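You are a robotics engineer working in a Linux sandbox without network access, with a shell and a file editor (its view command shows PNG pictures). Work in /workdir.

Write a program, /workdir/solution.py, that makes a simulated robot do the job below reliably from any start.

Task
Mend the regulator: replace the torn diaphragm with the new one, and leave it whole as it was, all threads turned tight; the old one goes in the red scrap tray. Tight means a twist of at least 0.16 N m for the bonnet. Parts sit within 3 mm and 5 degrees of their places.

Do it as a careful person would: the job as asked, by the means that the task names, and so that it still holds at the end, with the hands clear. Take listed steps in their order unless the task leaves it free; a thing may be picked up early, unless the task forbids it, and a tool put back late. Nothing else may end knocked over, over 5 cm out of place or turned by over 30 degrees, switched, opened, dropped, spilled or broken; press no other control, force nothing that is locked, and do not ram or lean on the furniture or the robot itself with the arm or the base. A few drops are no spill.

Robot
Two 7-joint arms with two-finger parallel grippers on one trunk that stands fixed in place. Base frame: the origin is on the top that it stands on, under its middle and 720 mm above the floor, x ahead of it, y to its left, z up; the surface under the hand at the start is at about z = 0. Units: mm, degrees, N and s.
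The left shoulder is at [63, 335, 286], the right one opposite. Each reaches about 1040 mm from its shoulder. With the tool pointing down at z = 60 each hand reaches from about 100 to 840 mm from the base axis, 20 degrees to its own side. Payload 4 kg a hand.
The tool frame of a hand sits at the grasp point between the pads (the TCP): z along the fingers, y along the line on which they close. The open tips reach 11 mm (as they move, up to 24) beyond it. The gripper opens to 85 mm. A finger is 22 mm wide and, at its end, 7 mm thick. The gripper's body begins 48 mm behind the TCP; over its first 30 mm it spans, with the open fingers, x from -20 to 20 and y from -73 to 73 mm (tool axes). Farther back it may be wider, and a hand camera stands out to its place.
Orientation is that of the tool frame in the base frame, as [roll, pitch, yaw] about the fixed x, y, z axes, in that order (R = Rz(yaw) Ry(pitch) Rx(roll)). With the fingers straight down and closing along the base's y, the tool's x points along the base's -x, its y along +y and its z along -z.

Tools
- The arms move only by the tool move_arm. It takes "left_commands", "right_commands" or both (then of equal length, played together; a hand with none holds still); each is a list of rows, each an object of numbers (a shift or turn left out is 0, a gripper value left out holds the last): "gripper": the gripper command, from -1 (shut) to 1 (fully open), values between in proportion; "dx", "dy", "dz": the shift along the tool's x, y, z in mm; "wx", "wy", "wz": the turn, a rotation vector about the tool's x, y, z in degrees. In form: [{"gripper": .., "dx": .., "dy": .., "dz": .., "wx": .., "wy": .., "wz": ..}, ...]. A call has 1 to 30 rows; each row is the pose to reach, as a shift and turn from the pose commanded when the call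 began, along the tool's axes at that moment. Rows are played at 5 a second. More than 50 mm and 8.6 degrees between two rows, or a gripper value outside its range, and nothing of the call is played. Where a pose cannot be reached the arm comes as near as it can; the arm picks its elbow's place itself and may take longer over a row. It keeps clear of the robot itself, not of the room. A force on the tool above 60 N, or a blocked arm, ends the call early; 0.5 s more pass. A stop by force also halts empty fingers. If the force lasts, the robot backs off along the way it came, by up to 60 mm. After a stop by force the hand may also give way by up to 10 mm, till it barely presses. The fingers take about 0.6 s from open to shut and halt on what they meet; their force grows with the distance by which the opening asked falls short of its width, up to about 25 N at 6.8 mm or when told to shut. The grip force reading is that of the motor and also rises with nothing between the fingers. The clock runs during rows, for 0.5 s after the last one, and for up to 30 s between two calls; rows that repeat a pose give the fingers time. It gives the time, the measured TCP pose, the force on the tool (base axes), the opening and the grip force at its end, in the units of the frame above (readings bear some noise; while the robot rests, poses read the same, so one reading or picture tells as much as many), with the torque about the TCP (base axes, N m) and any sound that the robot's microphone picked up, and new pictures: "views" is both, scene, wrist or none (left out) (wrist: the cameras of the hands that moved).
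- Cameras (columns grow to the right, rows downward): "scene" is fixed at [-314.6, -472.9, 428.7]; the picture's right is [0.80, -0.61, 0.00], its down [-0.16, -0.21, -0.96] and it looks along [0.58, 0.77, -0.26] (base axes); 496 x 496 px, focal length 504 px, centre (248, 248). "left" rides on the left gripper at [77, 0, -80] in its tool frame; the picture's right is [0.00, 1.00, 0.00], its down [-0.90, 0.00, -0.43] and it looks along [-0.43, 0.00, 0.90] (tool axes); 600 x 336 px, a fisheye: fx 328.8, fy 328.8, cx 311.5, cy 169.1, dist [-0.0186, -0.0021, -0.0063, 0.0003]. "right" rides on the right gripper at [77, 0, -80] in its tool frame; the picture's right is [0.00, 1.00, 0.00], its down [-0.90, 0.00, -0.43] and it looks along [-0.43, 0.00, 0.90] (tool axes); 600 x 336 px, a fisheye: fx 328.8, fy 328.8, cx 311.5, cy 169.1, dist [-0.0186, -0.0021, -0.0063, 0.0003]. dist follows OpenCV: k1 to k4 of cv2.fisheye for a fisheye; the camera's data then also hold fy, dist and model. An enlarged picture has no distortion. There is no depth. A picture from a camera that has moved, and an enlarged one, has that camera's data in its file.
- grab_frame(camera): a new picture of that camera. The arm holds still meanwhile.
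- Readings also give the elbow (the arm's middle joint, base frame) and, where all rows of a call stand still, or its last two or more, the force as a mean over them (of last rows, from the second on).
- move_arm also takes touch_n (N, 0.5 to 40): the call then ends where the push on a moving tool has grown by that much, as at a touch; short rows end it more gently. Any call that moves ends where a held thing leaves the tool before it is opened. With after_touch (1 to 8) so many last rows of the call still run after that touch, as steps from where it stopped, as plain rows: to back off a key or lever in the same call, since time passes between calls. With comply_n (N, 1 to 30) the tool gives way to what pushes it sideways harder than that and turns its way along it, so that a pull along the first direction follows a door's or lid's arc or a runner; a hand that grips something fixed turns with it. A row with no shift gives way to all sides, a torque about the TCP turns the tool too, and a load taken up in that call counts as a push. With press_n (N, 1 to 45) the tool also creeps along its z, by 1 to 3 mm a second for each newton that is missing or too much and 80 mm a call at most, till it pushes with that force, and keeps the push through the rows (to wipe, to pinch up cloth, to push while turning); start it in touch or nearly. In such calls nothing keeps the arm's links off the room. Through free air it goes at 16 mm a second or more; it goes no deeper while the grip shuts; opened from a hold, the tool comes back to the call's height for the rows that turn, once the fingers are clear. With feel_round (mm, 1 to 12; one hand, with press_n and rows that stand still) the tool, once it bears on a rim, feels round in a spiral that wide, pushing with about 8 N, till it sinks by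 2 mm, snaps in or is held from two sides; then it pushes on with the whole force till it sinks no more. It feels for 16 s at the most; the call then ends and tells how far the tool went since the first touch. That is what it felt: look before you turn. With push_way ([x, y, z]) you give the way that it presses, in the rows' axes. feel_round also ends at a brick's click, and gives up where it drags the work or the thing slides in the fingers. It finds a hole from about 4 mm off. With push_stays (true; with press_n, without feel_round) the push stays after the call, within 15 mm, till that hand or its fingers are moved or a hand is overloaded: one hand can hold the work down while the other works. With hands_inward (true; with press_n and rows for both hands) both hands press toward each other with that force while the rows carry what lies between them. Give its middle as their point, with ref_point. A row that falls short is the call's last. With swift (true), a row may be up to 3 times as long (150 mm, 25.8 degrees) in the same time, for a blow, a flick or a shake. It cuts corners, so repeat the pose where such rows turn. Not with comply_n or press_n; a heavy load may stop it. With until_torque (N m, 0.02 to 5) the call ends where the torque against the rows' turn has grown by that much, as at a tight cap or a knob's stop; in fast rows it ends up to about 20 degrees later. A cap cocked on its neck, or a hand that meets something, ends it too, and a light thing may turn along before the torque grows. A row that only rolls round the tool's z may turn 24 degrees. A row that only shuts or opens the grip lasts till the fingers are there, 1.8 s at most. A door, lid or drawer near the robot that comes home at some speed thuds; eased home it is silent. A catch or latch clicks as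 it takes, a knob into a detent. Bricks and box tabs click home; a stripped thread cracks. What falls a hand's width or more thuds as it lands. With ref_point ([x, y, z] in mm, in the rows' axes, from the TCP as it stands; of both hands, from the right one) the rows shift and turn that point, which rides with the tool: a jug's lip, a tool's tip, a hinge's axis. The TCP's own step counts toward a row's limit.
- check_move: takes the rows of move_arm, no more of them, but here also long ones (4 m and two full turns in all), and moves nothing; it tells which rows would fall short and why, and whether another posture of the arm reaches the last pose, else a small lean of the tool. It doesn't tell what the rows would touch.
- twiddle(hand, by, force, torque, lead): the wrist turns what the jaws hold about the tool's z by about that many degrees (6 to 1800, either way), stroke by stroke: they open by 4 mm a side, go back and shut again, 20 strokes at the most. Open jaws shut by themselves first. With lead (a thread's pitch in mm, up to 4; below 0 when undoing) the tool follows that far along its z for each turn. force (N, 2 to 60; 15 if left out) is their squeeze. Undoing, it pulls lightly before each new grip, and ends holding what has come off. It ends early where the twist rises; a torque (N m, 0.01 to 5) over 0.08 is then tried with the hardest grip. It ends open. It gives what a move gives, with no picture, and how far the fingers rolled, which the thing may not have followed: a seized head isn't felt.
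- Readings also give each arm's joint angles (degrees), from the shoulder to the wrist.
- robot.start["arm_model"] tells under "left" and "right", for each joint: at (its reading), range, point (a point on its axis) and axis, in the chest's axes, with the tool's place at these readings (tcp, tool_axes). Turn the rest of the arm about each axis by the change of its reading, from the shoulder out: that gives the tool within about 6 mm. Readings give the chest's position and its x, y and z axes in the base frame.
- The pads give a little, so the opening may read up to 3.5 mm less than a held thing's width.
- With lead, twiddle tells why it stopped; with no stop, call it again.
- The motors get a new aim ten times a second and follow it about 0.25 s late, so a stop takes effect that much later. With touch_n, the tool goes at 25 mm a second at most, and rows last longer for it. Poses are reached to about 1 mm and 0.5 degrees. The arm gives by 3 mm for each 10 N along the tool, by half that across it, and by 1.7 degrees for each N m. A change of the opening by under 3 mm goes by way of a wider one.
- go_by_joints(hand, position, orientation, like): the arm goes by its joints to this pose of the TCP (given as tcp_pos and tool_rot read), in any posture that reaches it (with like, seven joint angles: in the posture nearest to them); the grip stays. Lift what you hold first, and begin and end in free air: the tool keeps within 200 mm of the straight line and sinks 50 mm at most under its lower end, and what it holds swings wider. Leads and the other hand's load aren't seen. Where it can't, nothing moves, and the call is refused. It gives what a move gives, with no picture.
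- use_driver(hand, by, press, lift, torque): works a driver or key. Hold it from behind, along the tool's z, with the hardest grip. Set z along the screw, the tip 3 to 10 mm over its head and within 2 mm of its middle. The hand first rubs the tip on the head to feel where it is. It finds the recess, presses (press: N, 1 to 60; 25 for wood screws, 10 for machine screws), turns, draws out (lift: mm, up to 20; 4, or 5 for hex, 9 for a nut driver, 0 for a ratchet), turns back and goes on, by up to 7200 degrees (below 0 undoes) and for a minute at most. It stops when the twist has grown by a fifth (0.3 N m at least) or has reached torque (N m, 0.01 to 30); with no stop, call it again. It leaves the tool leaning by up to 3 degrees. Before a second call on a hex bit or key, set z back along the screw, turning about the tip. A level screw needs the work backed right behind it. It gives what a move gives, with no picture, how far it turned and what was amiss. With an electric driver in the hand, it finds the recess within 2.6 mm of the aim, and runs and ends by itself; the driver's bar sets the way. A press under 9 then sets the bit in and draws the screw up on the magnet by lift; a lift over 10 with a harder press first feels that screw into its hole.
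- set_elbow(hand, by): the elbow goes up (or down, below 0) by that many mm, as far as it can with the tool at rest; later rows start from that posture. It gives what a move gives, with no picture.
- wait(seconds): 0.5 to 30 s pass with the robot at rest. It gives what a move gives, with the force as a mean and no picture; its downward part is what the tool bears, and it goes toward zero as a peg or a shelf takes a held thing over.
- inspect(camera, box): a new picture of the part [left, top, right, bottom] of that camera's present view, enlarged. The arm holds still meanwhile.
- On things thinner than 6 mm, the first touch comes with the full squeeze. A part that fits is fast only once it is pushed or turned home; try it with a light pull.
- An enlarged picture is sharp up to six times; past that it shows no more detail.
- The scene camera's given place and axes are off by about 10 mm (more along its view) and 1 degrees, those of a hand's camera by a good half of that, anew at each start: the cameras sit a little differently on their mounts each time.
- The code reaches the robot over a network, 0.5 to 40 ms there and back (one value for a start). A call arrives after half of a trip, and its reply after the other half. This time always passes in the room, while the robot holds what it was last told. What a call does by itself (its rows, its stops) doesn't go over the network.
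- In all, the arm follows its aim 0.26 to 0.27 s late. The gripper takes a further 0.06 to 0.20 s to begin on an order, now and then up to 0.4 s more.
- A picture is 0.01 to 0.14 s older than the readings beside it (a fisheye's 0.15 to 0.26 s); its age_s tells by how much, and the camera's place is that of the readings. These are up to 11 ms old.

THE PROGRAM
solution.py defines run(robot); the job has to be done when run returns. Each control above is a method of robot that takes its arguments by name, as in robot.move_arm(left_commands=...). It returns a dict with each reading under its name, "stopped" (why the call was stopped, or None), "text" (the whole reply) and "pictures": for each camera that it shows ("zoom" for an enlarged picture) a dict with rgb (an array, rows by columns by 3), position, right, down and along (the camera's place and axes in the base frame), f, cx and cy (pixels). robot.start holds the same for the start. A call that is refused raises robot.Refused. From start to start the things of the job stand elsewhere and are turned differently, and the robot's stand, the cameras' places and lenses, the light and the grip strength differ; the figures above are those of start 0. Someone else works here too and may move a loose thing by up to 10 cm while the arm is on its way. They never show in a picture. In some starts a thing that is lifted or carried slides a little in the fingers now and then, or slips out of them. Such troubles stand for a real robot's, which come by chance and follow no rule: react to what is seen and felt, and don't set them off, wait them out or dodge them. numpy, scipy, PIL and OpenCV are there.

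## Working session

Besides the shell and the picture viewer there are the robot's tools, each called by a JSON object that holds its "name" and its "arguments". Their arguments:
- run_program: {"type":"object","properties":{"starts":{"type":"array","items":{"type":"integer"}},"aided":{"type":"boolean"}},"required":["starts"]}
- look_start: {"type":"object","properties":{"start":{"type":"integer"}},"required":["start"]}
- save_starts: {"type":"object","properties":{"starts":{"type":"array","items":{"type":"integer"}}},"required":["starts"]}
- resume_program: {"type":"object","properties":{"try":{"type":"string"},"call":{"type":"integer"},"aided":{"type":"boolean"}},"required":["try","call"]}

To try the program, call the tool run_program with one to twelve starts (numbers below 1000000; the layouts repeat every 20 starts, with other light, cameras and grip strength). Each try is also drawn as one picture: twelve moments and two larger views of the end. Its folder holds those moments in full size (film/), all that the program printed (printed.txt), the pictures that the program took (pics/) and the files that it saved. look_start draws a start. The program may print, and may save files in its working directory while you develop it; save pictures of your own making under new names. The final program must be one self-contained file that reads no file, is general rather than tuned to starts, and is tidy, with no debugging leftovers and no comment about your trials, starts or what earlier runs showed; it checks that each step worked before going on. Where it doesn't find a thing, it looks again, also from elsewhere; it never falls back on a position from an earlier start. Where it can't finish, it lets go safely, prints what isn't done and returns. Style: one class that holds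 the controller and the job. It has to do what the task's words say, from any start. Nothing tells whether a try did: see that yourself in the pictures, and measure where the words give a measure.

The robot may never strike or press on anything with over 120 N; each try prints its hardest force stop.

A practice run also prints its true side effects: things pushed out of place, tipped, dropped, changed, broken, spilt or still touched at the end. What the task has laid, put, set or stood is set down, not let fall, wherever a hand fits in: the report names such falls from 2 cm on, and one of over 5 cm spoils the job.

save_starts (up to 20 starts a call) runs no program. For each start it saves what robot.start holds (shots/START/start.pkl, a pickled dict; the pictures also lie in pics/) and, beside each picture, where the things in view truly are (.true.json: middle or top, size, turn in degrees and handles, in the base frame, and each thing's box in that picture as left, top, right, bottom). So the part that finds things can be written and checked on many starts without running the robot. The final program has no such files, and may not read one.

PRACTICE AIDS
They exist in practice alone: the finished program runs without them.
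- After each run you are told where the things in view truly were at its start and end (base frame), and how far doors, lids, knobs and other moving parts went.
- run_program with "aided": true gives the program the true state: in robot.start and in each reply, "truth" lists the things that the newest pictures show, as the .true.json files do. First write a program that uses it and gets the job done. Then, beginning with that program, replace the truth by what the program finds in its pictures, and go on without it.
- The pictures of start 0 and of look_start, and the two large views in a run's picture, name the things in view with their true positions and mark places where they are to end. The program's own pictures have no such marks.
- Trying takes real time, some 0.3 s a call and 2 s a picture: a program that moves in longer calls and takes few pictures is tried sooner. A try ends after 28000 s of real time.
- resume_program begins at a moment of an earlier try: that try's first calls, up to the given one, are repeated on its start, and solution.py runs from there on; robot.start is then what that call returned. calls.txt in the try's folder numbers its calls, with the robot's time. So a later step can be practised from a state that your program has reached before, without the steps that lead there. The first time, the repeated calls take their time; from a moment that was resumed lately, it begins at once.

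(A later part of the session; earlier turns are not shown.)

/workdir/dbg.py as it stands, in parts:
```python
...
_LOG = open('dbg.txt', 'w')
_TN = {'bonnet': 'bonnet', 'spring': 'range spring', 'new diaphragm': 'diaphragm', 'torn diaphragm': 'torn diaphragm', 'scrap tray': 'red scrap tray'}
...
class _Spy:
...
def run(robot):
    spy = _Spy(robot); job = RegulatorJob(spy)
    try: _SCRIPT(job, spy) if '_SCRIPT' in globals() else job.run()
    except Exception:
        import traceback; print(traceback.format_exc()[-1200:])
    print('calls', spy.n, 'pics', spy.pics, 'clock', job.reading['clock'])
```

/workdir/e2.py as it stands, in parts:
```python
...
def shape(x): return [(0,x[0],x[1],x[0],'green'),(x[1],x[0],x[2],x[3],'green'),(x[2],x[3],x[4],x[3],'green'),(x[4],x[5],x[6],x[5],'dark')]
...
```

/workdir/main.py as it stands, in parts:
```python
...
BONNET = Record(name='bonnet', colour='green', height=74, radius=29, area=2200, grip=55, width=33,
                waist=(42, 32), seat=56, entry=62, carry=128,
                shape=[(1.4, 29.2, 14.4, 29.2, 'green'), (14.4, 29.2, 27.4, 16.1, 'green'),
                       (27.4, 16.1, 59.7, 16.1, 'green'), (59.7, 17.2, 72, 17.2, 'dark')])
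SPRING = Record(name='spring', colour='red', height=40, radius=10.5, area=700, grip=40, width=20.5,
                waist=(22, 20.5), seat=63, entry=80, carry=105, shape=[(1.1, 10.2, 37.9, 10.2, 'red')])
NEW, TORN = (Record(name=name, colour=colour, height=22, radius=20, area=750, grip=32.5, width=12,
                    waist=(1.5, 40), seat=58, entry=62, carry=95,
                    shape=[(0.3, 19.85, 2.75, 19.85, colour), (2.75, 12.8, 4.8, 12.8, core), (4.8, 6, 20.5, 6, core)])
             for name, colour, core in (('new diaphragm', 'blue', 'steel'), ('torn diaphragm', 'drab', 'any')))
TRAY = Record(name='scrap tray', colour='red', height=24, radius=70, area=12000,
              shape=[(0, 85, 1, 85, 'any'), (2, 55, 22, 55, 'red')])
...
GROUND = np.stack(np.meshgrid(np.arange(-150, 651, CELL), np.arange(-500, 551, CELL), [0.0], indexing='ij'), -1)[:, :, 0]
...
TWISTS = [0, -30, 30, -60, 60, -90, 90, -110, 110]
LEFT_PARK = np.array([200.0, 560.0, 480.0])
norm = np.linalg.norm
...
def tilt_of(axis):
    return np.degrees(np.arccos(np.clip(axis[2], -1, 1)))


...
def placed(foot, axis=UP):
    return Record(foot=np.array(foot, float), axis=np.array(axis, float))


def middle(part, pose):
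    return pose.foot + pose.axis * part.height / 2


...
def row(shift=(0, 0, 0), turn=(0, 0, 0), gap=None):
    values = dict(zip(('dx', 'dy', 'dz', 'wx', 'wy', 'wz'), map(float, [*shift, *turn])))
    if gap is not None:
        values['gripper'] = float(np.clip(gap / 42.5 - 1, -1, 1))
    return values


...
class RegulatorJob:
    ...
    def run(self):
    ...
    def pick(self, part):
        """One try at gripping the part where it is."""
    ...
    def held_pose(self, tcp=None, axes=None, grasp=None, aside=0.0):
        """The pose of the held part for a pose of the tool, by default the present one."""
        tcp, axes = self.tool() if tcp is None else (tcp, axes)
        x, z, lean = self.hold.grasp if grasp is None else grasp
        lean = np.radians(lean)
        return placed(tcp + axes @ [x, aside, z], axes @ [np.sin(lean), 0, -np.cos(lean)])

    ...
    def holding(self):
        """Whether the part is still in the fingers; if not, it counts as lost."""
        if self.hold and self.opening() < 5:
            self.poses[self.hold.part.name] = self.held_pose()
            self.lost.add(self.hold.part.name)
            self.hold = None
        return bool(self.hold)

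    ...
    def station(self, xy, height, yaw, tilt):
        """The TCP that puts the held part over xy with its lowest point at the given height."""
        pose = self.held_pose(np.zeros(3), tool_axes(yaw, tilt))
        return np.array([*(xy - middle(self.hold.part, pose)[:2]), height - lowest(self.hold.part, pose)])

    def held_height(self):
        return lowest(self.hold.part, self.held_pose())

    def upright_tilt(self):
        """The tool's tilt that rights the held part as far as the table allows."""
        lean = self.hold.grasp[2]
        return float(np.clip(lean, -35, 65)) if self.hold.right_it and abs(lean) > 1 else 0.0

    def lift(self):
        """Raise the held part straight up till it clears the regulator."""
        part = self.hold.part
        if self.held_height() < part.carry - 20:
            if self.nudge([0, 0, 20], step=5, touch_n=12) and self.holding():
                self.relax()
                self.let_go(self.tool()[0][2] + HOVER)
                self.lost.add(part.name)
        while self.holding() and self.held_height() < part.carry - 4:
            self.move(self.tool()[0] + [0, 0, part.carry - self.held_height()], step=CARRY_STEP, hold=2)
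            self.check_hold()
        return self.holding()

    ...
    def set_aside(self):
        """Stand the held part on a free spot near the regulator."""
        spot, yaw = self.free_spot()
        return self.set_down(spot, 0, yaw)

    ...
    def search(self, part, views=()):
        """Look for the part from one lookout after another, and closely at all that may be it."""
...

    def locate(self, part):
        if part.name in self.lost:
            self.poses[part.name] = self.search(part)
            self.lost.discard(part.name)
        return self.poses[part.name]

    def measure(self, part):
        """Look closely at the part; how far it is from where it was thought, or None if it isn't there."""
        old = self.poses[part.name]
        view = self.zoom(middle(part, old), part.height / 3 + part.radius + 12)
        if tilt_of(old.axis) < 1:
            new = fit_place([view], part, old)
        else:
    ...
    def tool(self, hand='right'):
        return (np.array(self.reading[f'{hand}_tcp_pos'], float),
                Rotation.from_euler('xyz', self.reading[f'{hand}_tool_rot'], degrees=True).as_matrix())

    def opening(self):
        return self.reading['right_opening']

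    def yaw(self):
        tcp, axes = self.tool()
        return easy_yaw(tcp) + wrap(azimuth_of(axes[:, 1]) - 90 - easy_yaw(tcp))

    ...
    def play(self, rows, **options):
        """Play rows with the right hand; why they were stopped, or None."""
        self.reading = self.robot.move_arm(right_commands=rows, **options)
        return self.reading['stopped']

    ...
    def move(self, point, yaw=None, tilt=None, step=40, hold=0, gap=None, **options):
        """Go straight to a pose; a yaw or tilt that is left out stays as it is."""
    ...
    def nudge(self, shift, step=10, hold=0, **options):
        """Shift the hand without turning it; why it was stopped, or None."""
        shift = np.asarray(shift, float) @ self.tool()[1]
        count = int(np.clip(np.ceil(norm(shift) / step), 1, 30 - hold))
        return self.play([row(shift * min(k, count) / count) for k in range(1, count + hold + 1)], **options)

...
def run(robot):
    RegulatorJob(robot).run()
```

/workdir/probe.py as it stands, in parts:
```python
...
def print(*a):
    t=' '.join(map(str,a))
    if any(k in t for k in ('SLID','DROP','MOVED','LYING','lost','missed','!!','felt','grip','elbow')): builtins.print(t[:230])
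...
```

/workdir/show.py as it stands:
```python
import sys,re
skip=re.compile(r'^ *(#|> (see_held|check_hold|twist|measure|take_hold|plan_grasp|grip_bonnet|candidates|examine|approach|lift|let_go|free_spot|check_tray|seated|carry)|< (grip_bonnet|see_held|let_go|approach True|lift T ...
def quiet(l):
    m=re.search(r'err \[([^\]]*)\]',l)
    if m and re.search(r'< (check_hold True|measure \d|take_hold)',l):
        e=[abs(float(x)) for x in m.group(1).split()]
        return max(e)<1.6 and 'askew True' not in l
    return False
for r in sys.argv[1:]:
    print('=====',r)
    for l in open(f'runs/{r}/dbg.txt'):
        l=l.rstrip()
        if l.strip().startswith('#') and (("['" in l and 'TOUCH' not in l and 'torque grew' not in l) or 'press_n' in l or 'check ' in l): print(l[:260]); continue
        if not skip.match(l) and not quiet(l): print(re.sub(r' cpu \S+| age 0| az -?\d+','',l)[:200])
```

View /workdir/runs/014_start17/film.png

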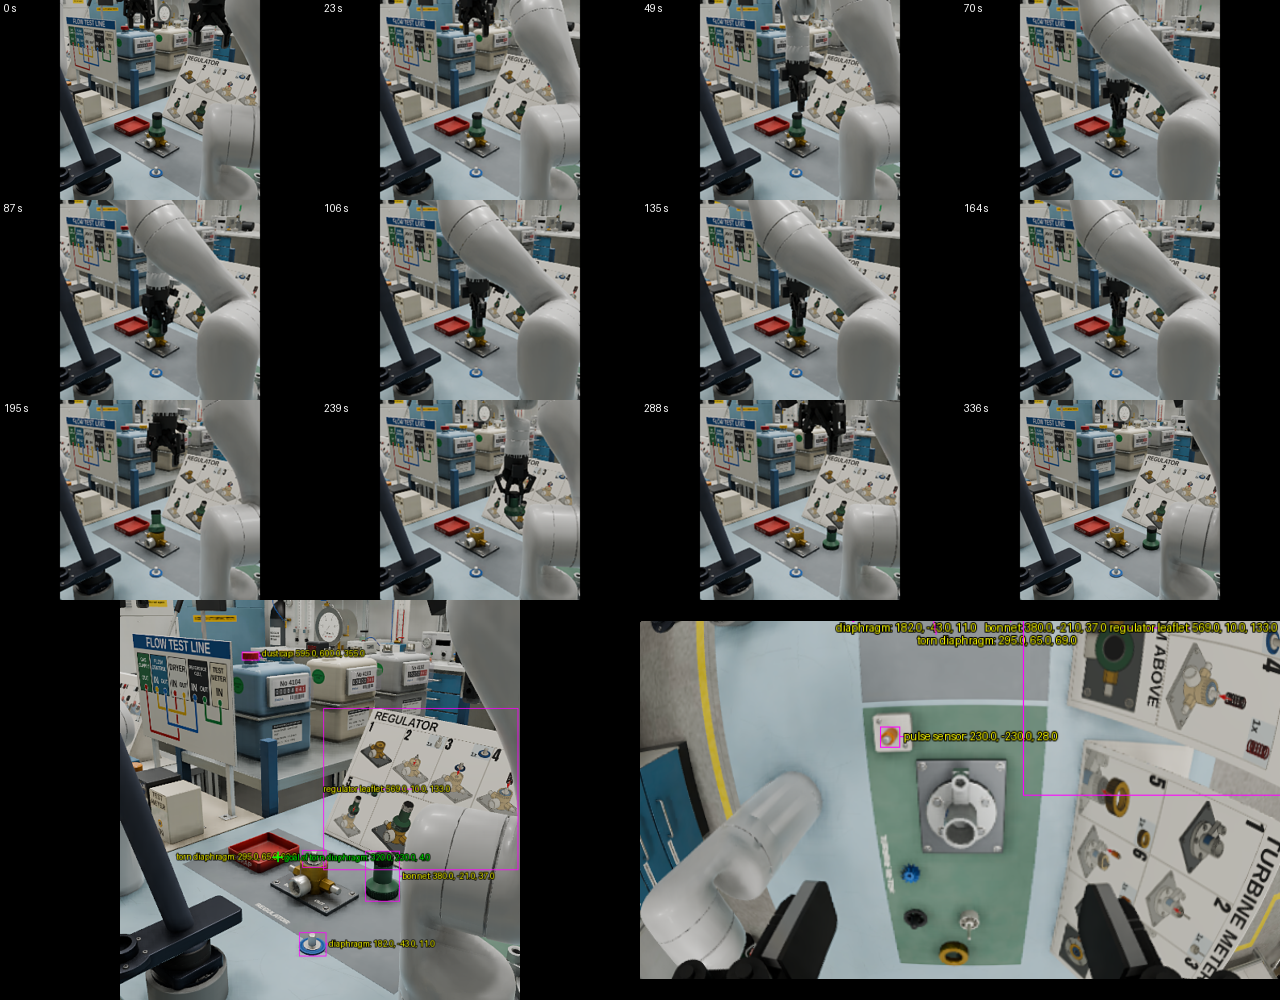

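```bash
cd /workdir && grep -n -E 'inspect|grab' runs/014_start17/dbg.txt | sed -n 14,32p | tr -s ' ' | tr '\n' ';'; ls runs/014_start17/pics | grep png | sed -n 14,34p | tr '\n' ' '; sed -n '/> clear bonnet/,/> search spring/p' runs/014_start17/dbg.txt | grep -E '#' | grep -v -E 'inspect|grab' | cut -c1-150 | sed -n 1,60p; sed -n '/^> unscrew/,/^< unscrew/p' runs/014_start17/dbg.txt | sed -n 17,48p | cut -c1-150
```

```text
146: #111 inspect pic14;167: #118 grab_frame pic15;169: #120 grab_frame pic16;172: #123 grab_frame pic17;177: #126 inspect pic18;179: #129 inspect pic19;181: #132 inspect pic20;192: #136 inspect pic21;205: #145 inspect pic22;210: #147 inspect pic23;223: #151 inspect pic24;230: #153 inspect pic25;237: #156 inspect pic26;249: #162 inspect pic27;263: #167 inspect pic28;269: #170 grab_frame pic29;271: #172 grab_frame pic30;274: #175 grab_frame pic31;279: #178 grab_frame pic32;039_zoom.png 043_zoom.png 046_zoom.png 133_zoom.png 141_right.png 144_right.png 147_right.png 151_zoom.png 154_zoom.png 157_zoom.png 162_zoom.png 172_zoom.png 174_zoom.png 178_zoom.png 181_zoom.png 184_zoom.png 191_zoom.png 196_zoom.png 199_right.png 201_right.png 205_right.png         #114 move n4 {'touch_n': 12} t174.1 [294.8, 64.8, 143.5] [-179.8, 0.0, 149.7] F[0.6, 0.0, -1.4] T-0.03 op32.3 
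        #115 move n5  t176.3 [295.8, 64.3, 183.5] [-179.8, 0.0, 149.7] F[-0.3, 0.5, -0.8] T0.01 op0.1 ['stopped in row 5 (right hand): the held thing 
    #116 move n4  t177.7 [294.9, 64.0, 331.0] [179.8, 0.0, 149.7] F[-0.3, 0.3, 0.5] T0.01 op0.1 
    #117 move n10  t180.2 [260.3, 189.7, 378.5] [-179.8, 0.0, 89.8] F[-0.1, -0.9, 0.4] T-0.02 op85.0 
    #119 move n15  t183.8 [171.0, 130.4, 380.6] [180.0, 0.0, -179.7] F[0.3, 0.0, 0.9] T0.0 op85.0 
    #121 move n22  t188.7 [346.2, 147.4, 380.0] [179.9, 0.1, 21.4] F[0.3, 0.3, -0.2] T-0.01 op85.0 
    #122 move n5  t190.3 [370.2, 149.8, 380.7] [-180.0, -0.2, 0.1] F[0.4, 0.8, -0.7] T-0.01 op85.0 
      #125 move n6  t194.8 [329.2, 68.4, 299.3] [180.0, -0.2, -0.4] F[0.2, 0.0, 0.8] T0.04 op85.0 
      #128 move n11  t197.6 [314.2, 96.4, 300.1] [179.9, 0.0, 59.7] F[-0.4, -0.5, -0.6] T-0.04 op85.0 
      #131 move n10  t200.2 [284.8, 94.2, 300.3] [180.0, -0.2, 119.5] F[0.8, -0.5, -1.1] T-0.01 op85.0 
      #134 move n10  t216.6 [308.8, 83.5, 300.5] [180.0, 21.9, 54.8] F[-0.6, 0.1, -0.3] T-0.01 op52.4 
      #135 move n6  t218.3 [308.3, 83.9, 177.9] [180.0, 21.8, 54.9] F[0.1, 0.1, -0.2] T-0.01 op52.4 
    #137 move n2  t219.8 [308.2, 82.5, 180.2] [-179.9, 22.2, 54.9] F[-0.2, 0.9, 0.1] T0.02 op52.4 
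    #138 move n18 {'touch_n': 4} t224.0 [308.9, 82.5, 108.5] [-179.9, 22.3, 54.9] F[-1.4, -0.4, -0.2] T0.02 op52.4 
    #139 move n2  t224.9 [308.9, 82.5, 108.9] [-179.9, 22.2, 54.9] F[0.2, 0.1, -0.1] T0.04 op52.4 
    #140 move n2  t225.8 [307.5, 82.6, 108.9] [-179.9, 22.2, 54.9] F[0.3, 0.2, 0.0] T-0.01 op52.4 
    #141 move n2  t226.8 [307.5, 82.6, 108.8] [-179.9, 22.3, 54.9] F[-0.2, -0.5, -0.1] T0.01 op52.4 
    #142 move n2  t227.7 [308.9, 82.5, 108.7] [-179.9, 22.3, 54.9] F[-1.1, 0.6, 0.0] T-0.02 op52.4 
    #143 move n2  t228.6 [308.3, 83.5, 109.0] [-179.9, 22.2, 54.9] F[-0.2, 0.0, 0.5] T0.02 op52.4 
    #144 move n2  t229.5 [308.1, 82.7, 108.5] [-179.9, 22.2, 54.9] F[-0.3, -0.4, 0.4] T-0.02 op52.4 
    #146 move n3  t231.7 [308.0, 82.7, 108.3] [-179.9, 22.3, 54.9] F[0.1, 0.1, 0.2] T-0.05 op32.9 
        #149 move n5 {'touch_n': 12} t234.3 [307.9, 82.6, 128.1] [-179.9, 22.2, 54.9] F[-0.2, -0.8, -1.2] T0.0 op32.9 
        #150 move n6  t236.0 [308.4, 82.4, 189.6] [-179.9, 22.2, 54.9] F[-0.2, -0.1, -1.2] T-0.03 op32.9 
      #152 move n10  t239.3 [379.6, -20.5, 182.9] [179.9, 0.1, 44.7] F[1.1, -0.8, -0.9] T0.05 op32.9 
      #154 move n2  t240.9 [378.7, -21.3, 183.6] [179.9, 0.1, 44.7] F[0.4, 0.4, -0.8] T0.01 op32.9 
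      #155 move n25 {'touch_n': 4} t246.4 [378.0, -20.3, 72.5] [179.9, 0.1, 44.7] F[-0.2, -1.2, -1.3] T-0.01 op32.9 
    #157 move n1 {'touch_n': 3} t247.8 [379.2, -21.2, 67.3] [179.9, 0.1, 44.7] F[-0.1, 0.5, -0.8] T0.0 op32.9 
    #158 move n13 {'touch_n': 2.5} t250.3 [379.4, -21.3, 54.5] [179.9, 0.1, 44.7] F[1.4, -0.4, 0.6] T-0.02 op32.9 ['TOUCH']
      #159 move n2  t251.5 [379.4, -21.3, 54.5] [179.9, 0.1, 44.7] F[-0.2, 0.3, -0.1] T-0.02 op52.3 
      #160 move n2  t252.5 [378.4, -21.8, 116.5] [-179.6, -0.4, 44.7] F[0.7, -0.7, 0.4] T0.01 op52.3 
      #161 move n3  t253.7 [379.1, -22.0, 116.7] [179.9, 0.1, 44.7] F[-0.3, 0.9, 0.3] T-0.04 op52.3 
      #164 move n2  t254.9 [378.0, -21.7, 189.8] [179.9, 0.0, 44.7] F[-0.7, 0.3, 0.6] T-0.04 op52.3 
      #165 move n3  t256.1 [296.7, 64.2, 189.1] [180.0, 0.2, 60.1] F[-0.1, 0.4, 1.5] T-0.04 op39.4 
      #166 move n4  t257.5 [295.4, 64.8, 145.5] [180.0, -0.1, 59.6] F[-1.2, -0.4, -1.1] T0.02 op39.4 
  > twist 
    #50 wait n0 {'seconds': 0.5} t76.5 [295.0, 65.0, 106.0] [-180.0, 0.1, -0.3] F[0.0, 0.1, -0.2] T-0.15 op32.3 
    #51 wait n0 {'seconds': 0.5} t77.5 [295.0, 65.0, 106.0] [-180.0, 0.1, -0.3] F[-0.5, -0.3, 0.5] T-0.14 op32.3 
    #52 wait n0 {'seconds': 0.5} t78.5 [295.0, 65.0, 106.0] [-180.0, 0.1, -0.3] F[-0.5, 0.5, -0.2] T-0.15 op32.3 
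  < twist -0.16 cpu 0.0
  > grip_bonnet 51 -90 29
    #53 move n2  t79.8 [295.0, 65.0, 105.9] [-180.0, 0.1, -0.3] F[-0.3, -0.5, -0.4] T0.0 op71.9 
    #54 move n2  t80.8 [294.5, 64.9, 105.5] [180.0, 0.0, -30.4] F[-0.5, -0.2, -1.2] T0.0 op71.9 
    #55 move n6 {'touch_n': 6} t82.6 [294.7, 64.7, 80.2] [180.0, 0.0, -30.2] F[-0.6, -0.7, -0.4] T0.0 op71.9 
    #56 move n2  t83.5 [296.1, 65.1, 80.2] [180.0, 0.0, -30.1] F[-0.9, -0.2, 0.5] T0.01 op71.9 
    #57 move n3  t84.8 [295.9, 64.5, 81.7] [179.9, 0.2, -30.3] F[-2.9, -3.0, 3.5] T-0.19 op56.3 
  < grip_bonnet None cpu 0.0
  #58 move n10  t87.3 [296.0, 64.9, 81.9] [-180.0, 0.2, -0.1] F[-1.0, -1.8, 4.6] T-0.04 op56.3 
  > twist 
    #59 wait n0 {'seconds': 0.5} t88.4 [296.0, 64.9, 81.9] [-180.0, 0.2, -0.1] F[0.3, -0.8, 4.8] T-0.01 op56.3 
    #60 wait n0 {'seconds': 0.5} t89.4 [296.0, 64.9, 81.9] [-180.0, 0.1, -0.1] F[0.1, -1.2, 5.0] T-0.03 op56.3 
    #61 wait n0 {'seconds': 0.5} t90.4 [296.0, 64.9, 81.9] [-180.0, 0.1, -0.1] F[-0.5, -0.2, 5.4] T0.01 op56.3 
  < twist -0.02 cpu 0.0
  > grip_bonnet 51 -90
    #62 move n2  t91.9 [296.0, 64.9, 81.9] [-180.0, 0.1, -0.1] F[-0.1, -0.5, 0.0] T0.01 op68.7 
    #63 move n2  t92.9 [295.3, 64.8, 80.0] [-180.0, 0.0, -30.4] F[-0.3, 0.1, 1.2] T0.0 op68.7 
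    #64 move n2  t93.8 [296.4, 65.8, 106.0] [-179.9, 0.0, -30.2] F[1.4, 0.0, -0.3] T-0.01 op68.7 
    #65 move n2  t94.8 [296.5, 65.7, 105.7] [-180.0, 0.0, -30.2] F[-0.9, -0.1, -0.8] T0.01 op68.7 
    #66 move n2  t95.7 [296.4, 63.9, 105.9] [-180.0, 0.0, -30.2] F[0.1, 0.4, 0.9] T-0.02 op68.7 
    #67 move n2  t96.6 [295.9, 64.8, 105.6] [-180.0, 0.0, -30.2] F[0.6, -0.3, -0.5] T-0.01 op68.7 
    #68 move n3  t98.2 [295.8, 64.4, 105.6] [-180.0, 0.0, -29.9] F[-1.5, -0.2, 0.7] T-0.02 op32.9 
  < grip_bonnet None cpu 0.0
  #69 move n12  t101.2 [294.5, 65.2, 106.5] [179.8, -0.1, 150.6] F[-2.2, 2.2, -0.7] T-0.05 op32.9 
  > grip_bonnet 51.77 -90
    #70 move n2  t102.7 [295.7, 64.8, 106.9] [179.8, -0.1, 150.1] F[0.6, -0.2, 0.2] T-0.02 op51.8 
    #71 move n8  t105.6 [295.2, 65.4, 107.5] [-179.9, -0.1, -30.4] F[0.1, 0.3, -0.4] T-0.03 op51.8 
    #72 move n2  t106.5 [296.2, 64.5, 106.1] [-180.0, 0.0, -30.1] F[0.4, -0.4, -0.7] T-0.01 op51.8 
```

```bash
cd /workdir && cd runs/014_start17/pics && python3 ../../../sheet.py 4 380 133_zoom.png 151_zoom.png 157_zoom.png 172_zoom.png 178_zoom.png 181_zoom.png 184_zoom.png 196_zoom.png && ls -t | head -2; mv t.png /workdir/t.png 2>/dev/null; cat /workdir/sheet.py
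```

```text
t.png
000_left.json
import cv2,glob,numpy as np,sys,os
def sheet(fs,n=3,w=600,out='t.png'):
    ims=[]
    for f in fs:
        im=cv2.imread(f); s=w/max(im.shape[:2]); im=cv2.resize(im,None,fx=s,fy=s,interpolation=cv2.INTER_AREA if s<1 else cv2.INTER_CUBIC)
        cv2.putText(im,'/'.join(f.split('/')[-3:])[:-4].replace('/pics',''),(3,16),0,0.55,(0,255,255),1); ims.append(im)
    rows=[]
    for i in range(0,len(ims),n):
        r=ims[i:i+n]; H=max(x.shape[0] for x in r); c=np.zeros((H,w*n,3),np.uint8)
        for k,x in enumerate(r): c[:x.shape[0],k*w:k*w+x.shape[1]]=x
        rows.append(c)
    cv2.imwrite(out,np.vstack(rows))
if __name__=='__main__':
    sheet(sys.argv[3:],int(sys.argv[1]),int(sys.argv[2]))
```

View /workdir/t.png

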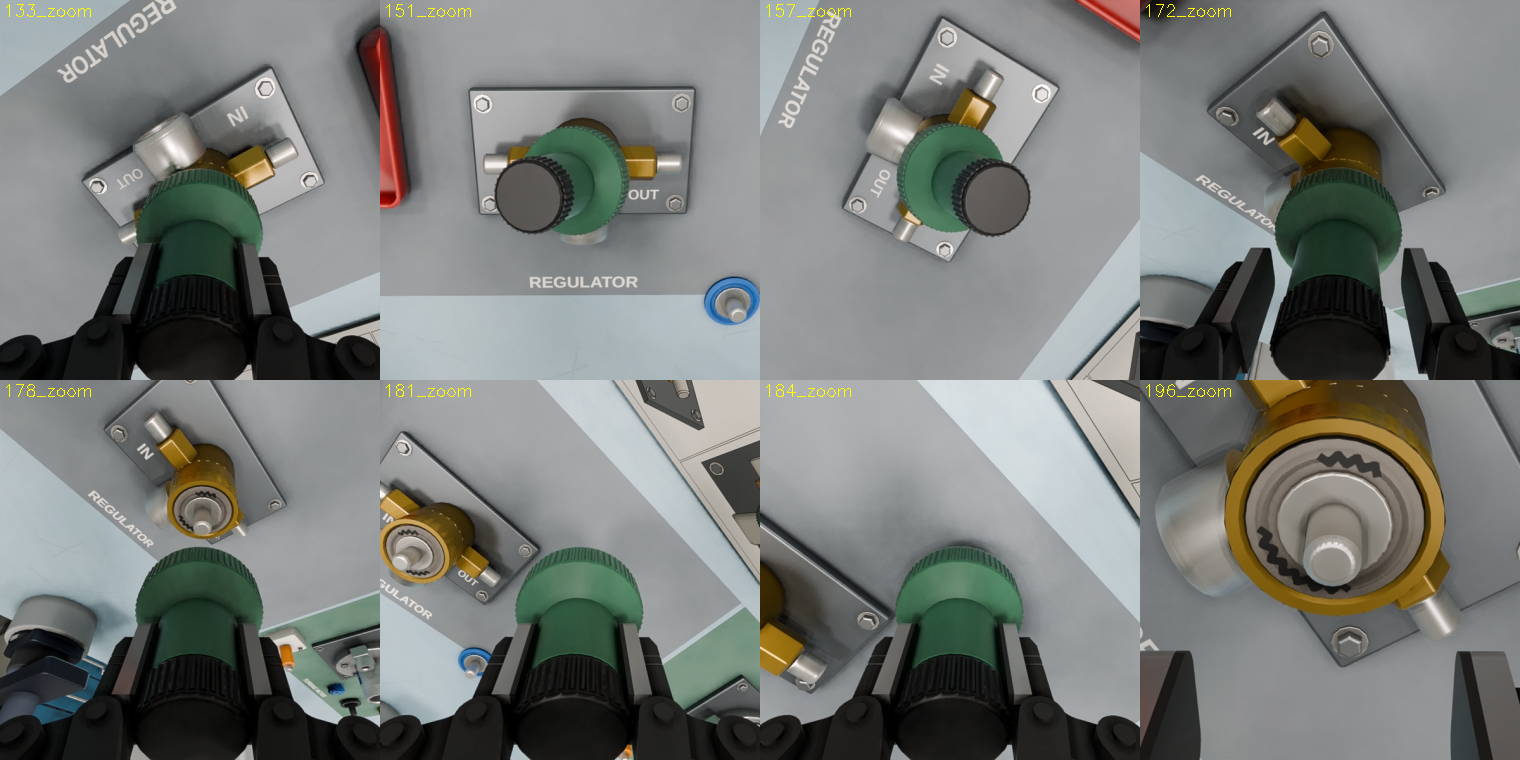

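```bash
cd /workdir && python3 - <<'EOF'
s=open('dbg.py').read()
s=s.replace("""    spy = _Spy(robot); job = RegulatorJob(spy)
""","""    spy = _Spy(robot)
    if 'right' not in (robot.start.get('pictures') or {}) or robot.start['pictures']['right'].get('model') != 'fisheye':
        spy.start = dict(robot.wait(seconds=0.5)); spy.start['pictures'] = robot.grab_frame(camera='right')['pictures']
    job = RegulatorJob(spy)
""")
s+='''
def _state(job, mount, body, grey, **poses):
    job.mount, job.body, job.grey = np.array(mount), np.array(body), np.array(grey, float)
    job.clutter = np.zeros(GROUND.shape[:2]); job.clutter[norm(GROUND, axis=-1) < 60] = 1; job.clutter[GROUND[..., 0] > 450] = 1; job.clutter[GROUND[..., 1] < -190] = 1
    for p, k in ((BONNET, 'b'), (SPRING, 's'), (NEW, 'n'), (TORN, 't'), (TRAY, 'y')): job.poses[p.name] = placed(poses[k])
def _tell(spy, *names, cams=('right', 'scene')):
    seen = {}
    for c in cams:
        for t in spy.grab_frame(camera=c).get('truth') or []: seen[t['name']] = t
    for n in names: print(n, {k: seen[n].get(k) for k in ('centre', 'tilt', 'yaw')} if n in seen else None)
'''
open('dbg.py','w').write(s)
EOF
cat > sc.py <<'EOF'
def _SCRIPT(job, spy):
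    _state(job,[5.7,-4.6,4.8,-0.3,-0.1,0.1],[295.8,64.9],[139,142,144],b=[380,-21,0],s=[295,65,63],n=[182,-43,0],t=[295,65,58],y=[320,230,0])
    job.pick(BONNET)
    for z in (15,30,30):
        job.nudge([0,0,z]); _tell(spy,'range spring','bonnet')
    print(job.reading['right_contact_force'], spy.wait(seconds=3)['text'][-500:])
EOF
cat main.py dbg.py sc.py > solution.py; grep -n -E '^19[5-8] ' runs/014_start17/calls.txt
```

```text
195:195 309.6 s grab_frame
196:196 314.7 s move_arm
197:197 315.6 s move_arm
198:198 315.6 s grab_frame
```

{"name": "resume_program", "arguments": {"try": "014_start17", "call": 168, "aided": true}}

```text
start 17: the program ran to its end; ended at 264 s after 16 calls; force stops 1, the hardest at 60 N; side effects: none; picture: runs/015_start17/film.png
truly, at the start (base frame, mm): diaphragm middle [182.0, -43.0, 11.0], turned -74.0 degrees; bonnet middle [295.0, 65.0, 88.0], turned -90.0 degrees; red scrap tray top [320.0, 230.0, 4.0], turned -90.0 degrees; regulator leaflet middle [569.0, 10.0, 133.0], turned -94.0 degrees; scrap tray middle [320.0, 230.0, 12.0], turned -90.0 degrees; pulse sensor middle [230.0, -230.0, 28.0], turned -90.0 degrees; dust cap middle [595.0, 600.0, 355.0], turned 0.0 degrees
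truly, at the end (base frame, mm): diaphragm middle [182.0, -43.0, 11.0], turned -74.0 degrees; bonnet middle [281.0, 41.0, 92.0], turned 124.0 degrees; red scrap tray top [320.0, 230.0, 4.0], turned -90.0 degrees; regulator leaflet middle [569.0, 10.0, 133.0], turned -94.0 degrees; pulse sensor middle [230.0, -230.0, 28.0], turned -90.0 degrees; scrap tray middle [320.0, 230.0, 12.0], turned -90.0 degrees; dust cap middle [595.0, 600.0, 355.0], turned 0.0 degrees
range spring None
bonnet {'centre': [281.0, 41.0, 92.0], 'tilt': 39, 'yaw': 124.0}
range spring None
bonnet {'centre': [281.0, 41.0, 92.0], 'tilt': 39, 'yaw': 124.0}
range spring None
bonnet {'centre': [281.0, 41.0, 92.0], 'tilt': 39, 'yaw': 124.0}
[0.6, -0.3, 0.1] 175.3]
left_elbow: [-44.5, 533.9, 639.5]
right_tcp_pos: [380.6, -22.0, 191.6]
right_tool_rot: [179.8, 0.1, 74.6]
right_contact_force: [-0.6, -0.1, 0.0]
right_mean force: [-0.04, 0.02, 0.05]
right_torque: [0.0, -0.01, 0.03]
right_opening: 51.9
right_finger_force: 0.1
right_joint angles: [33.8, 26.0, -14.5, 96.5, 7.7, 58.5, 23.7]
right_elbow: [217.2, -229.3, 664.7]
chest position: [0.0, 0.0, 285.9]
chest axes: [[1.0, 0.0, 0.0], [0.0, 1.0, 0.0], [0.0, 0.0, 1.0]]
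stops so far: 1, the hardest at 60 N
calls 14 pics 7 clock 260.8
```

```bash
cd /workdir && python3 sheet.py 3 520 $(ls runs/014_start17/pics/*_right.png | sed -n '6,17p')
```

```text
(no output)
```

View /workdir/t.png

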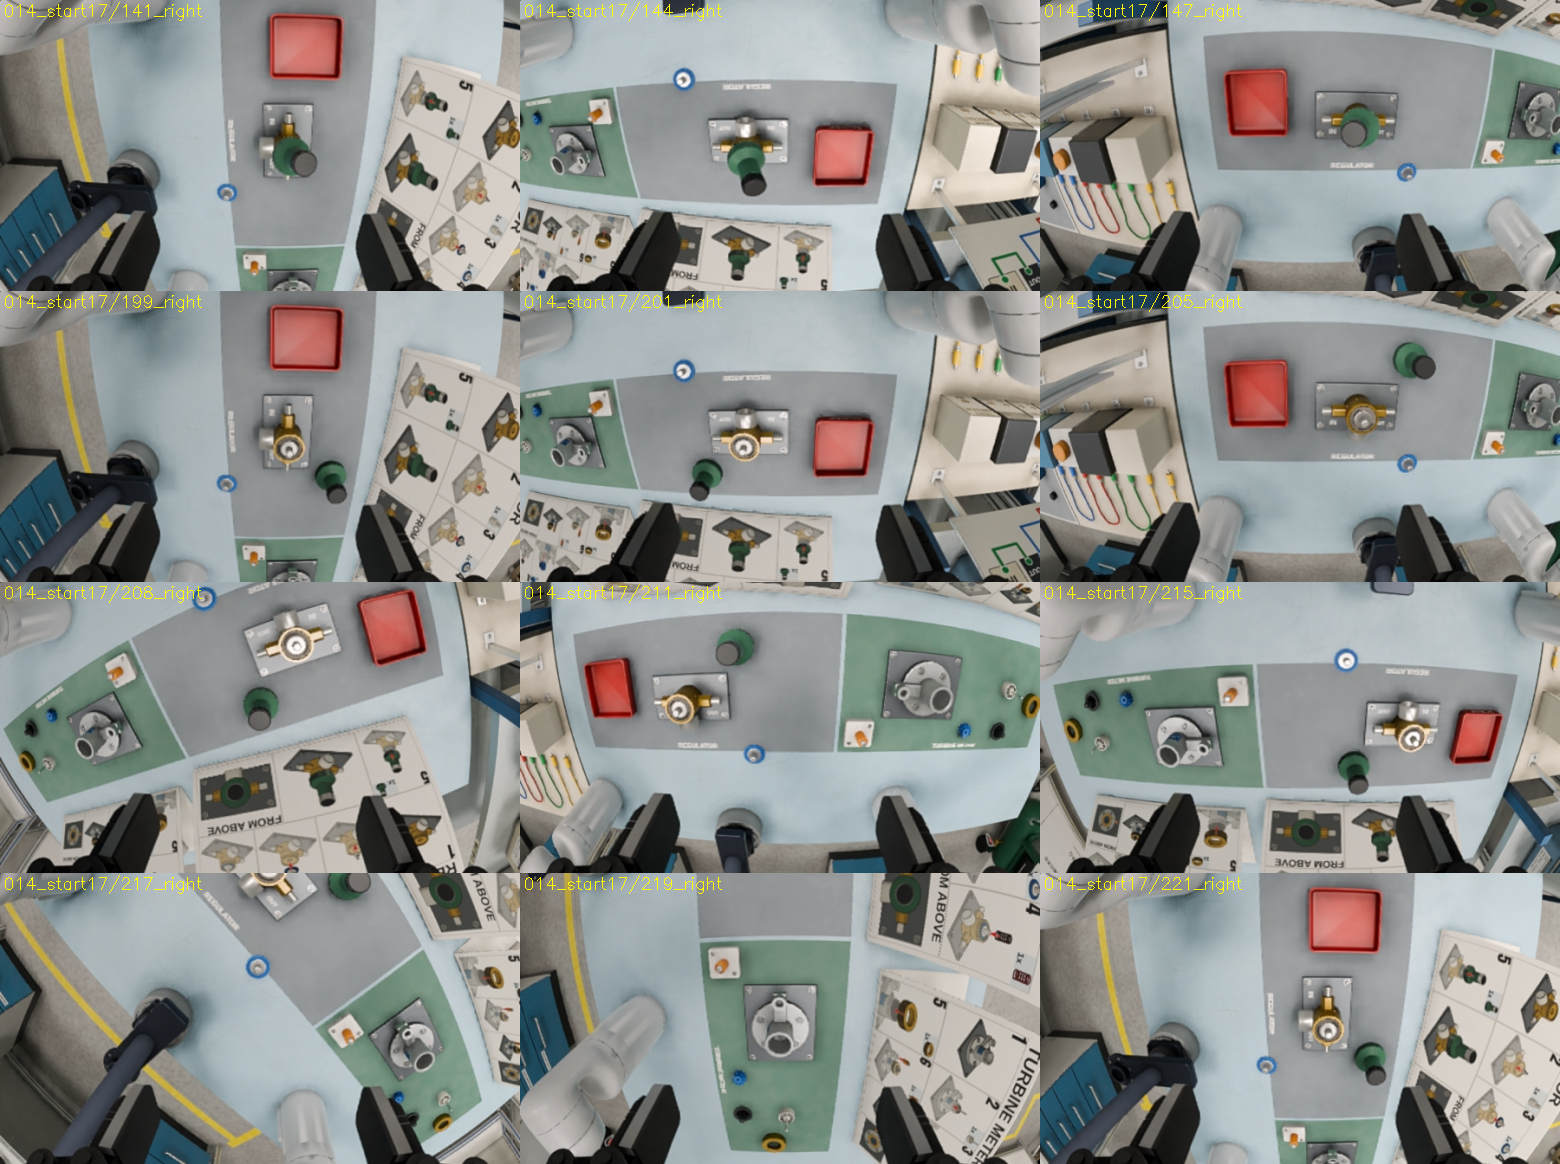

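```bash
cd /workdir && python3 - <<'EOF'
s=open('main.py').read()
s=s.replace("LEFT_PARK = np.array([200.0, 560.0, 480.0])","LEFT_PARK = np.array([260.0, 560.0, 480.0])")
s=s.replace('''        """Raise the held part straight up till it clears the regulator."""
        part = self.hold.part
        if self.held_height() < part.carry - 20:
''','''        """Raise the held part till it clears the regulator; one that leans is righted on the way."""
        part, pose = self.hold.part, self.held_pose()
        if 8 < tilt_of(pose.axis) < 50 and self.hold.right_it and self.held_height() < part.entry:
            xy = self.body if norm(pose.foot[:2] - self.body) < 15 else pose.foot[:2]
            tilt = self.upright_tilt()
            self.move(self.station(xy, pose.foot[2] + 16, self.yaw(), tilt), self.yaw(), tilt, step=3, touch_n=12)
        if self.holding() and self.held_height() < part.carry - 20:
''')
s=s.replace('''    def locate(self, part):
        if part.name in self.lost:
            self.poses[part.name] = self.search(part)
            self.lost.discard(part.name)
        return self.poses[part.name]
''','''    def locate(self, part):
        """Where the part is. A lost one is sought, at last also under the bonnet."""
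        if part.name in self.lost:
            try:
                self.poses[part.name] = self.search(part)
            except RuntimeError:
                if part is BONNET or not (self.pick(BONNET) and self.set_aside()):
                    raise
                self.poses[part.name] = self.search(part)
            self.lost.discard(part.name)
        return self.poses[part.name]
''')
open('main.py','w').write(s)
EOF
cat > drop.py <<'EOF'
def _SCRIPT(job, spy):
    rng = np.random.default_rng(int(abs(sum(spy.start['right_tcp_pos']) * 10)) + _SEED)
    events = _EVENTS or [_ALL[i] for i in rng.choice(len(_ALL), _N, replace=False)]
    count, carry = {}, job.carry
    def dropping(xy, height, yaw):
        part = job.hold.part; k = count[part.name] = count.get(part.name, -1) + 1
        if (part.name, k) in events and job.lift():
            f = rng.choice([0, 0, rng.uniform(0.1, 0.9), 1]) if _F is None else _F
            a = job.tool()[0]; b = job.station(xy, part.carry, yaw, 0); y = job.yaw() + f * (yaw - job.yaw())
            tilt = rng.uniform(-12, 12); p = job.station(middle(part, job.held_pose())[:2] + f * (b - a)[:2] + rng.normal(0, 2, 2), part.carry - rng.uniform(0, 12), y, tilt)
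            job.move(p, y, tilt, step=16); job.play([row(gap=job.opening() + 12)] * 4); job.play([row(gap=0)] * 3)
            job.holding(); seen = {}
            for c in ('right', 'scene'):
                for t in spy.grab_frame(camera=c).get('truth') or []: seen[t['name']] = t
            t = seen.get(_TN[part.name]); msg = f"DROP {part.name} {k} f{f:.2f} tilt {tilt:.0f} -> {t and (t['centre'], t['tilt'])}"
            print(msg); _LOG.write(msg + '\n')
            return False
        return carry(xy, height, yaw)
    job.carry = dropping
    job.run()
_ALL = [('bonnet', 0), ('bonnet', 1), ('spring', 0), ('spring', 1), ('torn diaphragm', 0), ('new diaphragm', 0)]
_EVENTS = None; _N = 2; _F = None; _SEED = 0
EOF
cat main.py dbg.py drop.py > solution.py; python3 show.py 014_start13 | grep -B6 -A6 'pick False'
```

```text
  > install
  < install True
  > pick bonnet
    < plan_grasp <grasp [337.3 -50.4  55. ] twist 0 tilt 0 True>
    < measure 59.74 pose <[ 347.  -109.3    0. ] tilt 0> TRUE mid [350.0, -128.0, 37.0] tilt 0 err [-3.  18.7  0. ]
    < plan_grasp <grasp [ 351.2 -128.9   55. ] twist 0 tilt 0 True>
  < pick False
  > pick bonnet
    < plan_grasp <grasp [ 351.2 -128.9   55. ] twist 0 tilt 0 True>
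    < plan_grasp <grasp [ 350.6 -128.6   55. ] twist 0 tilt 0 True>
  < pick True
  > install
  < install True
```

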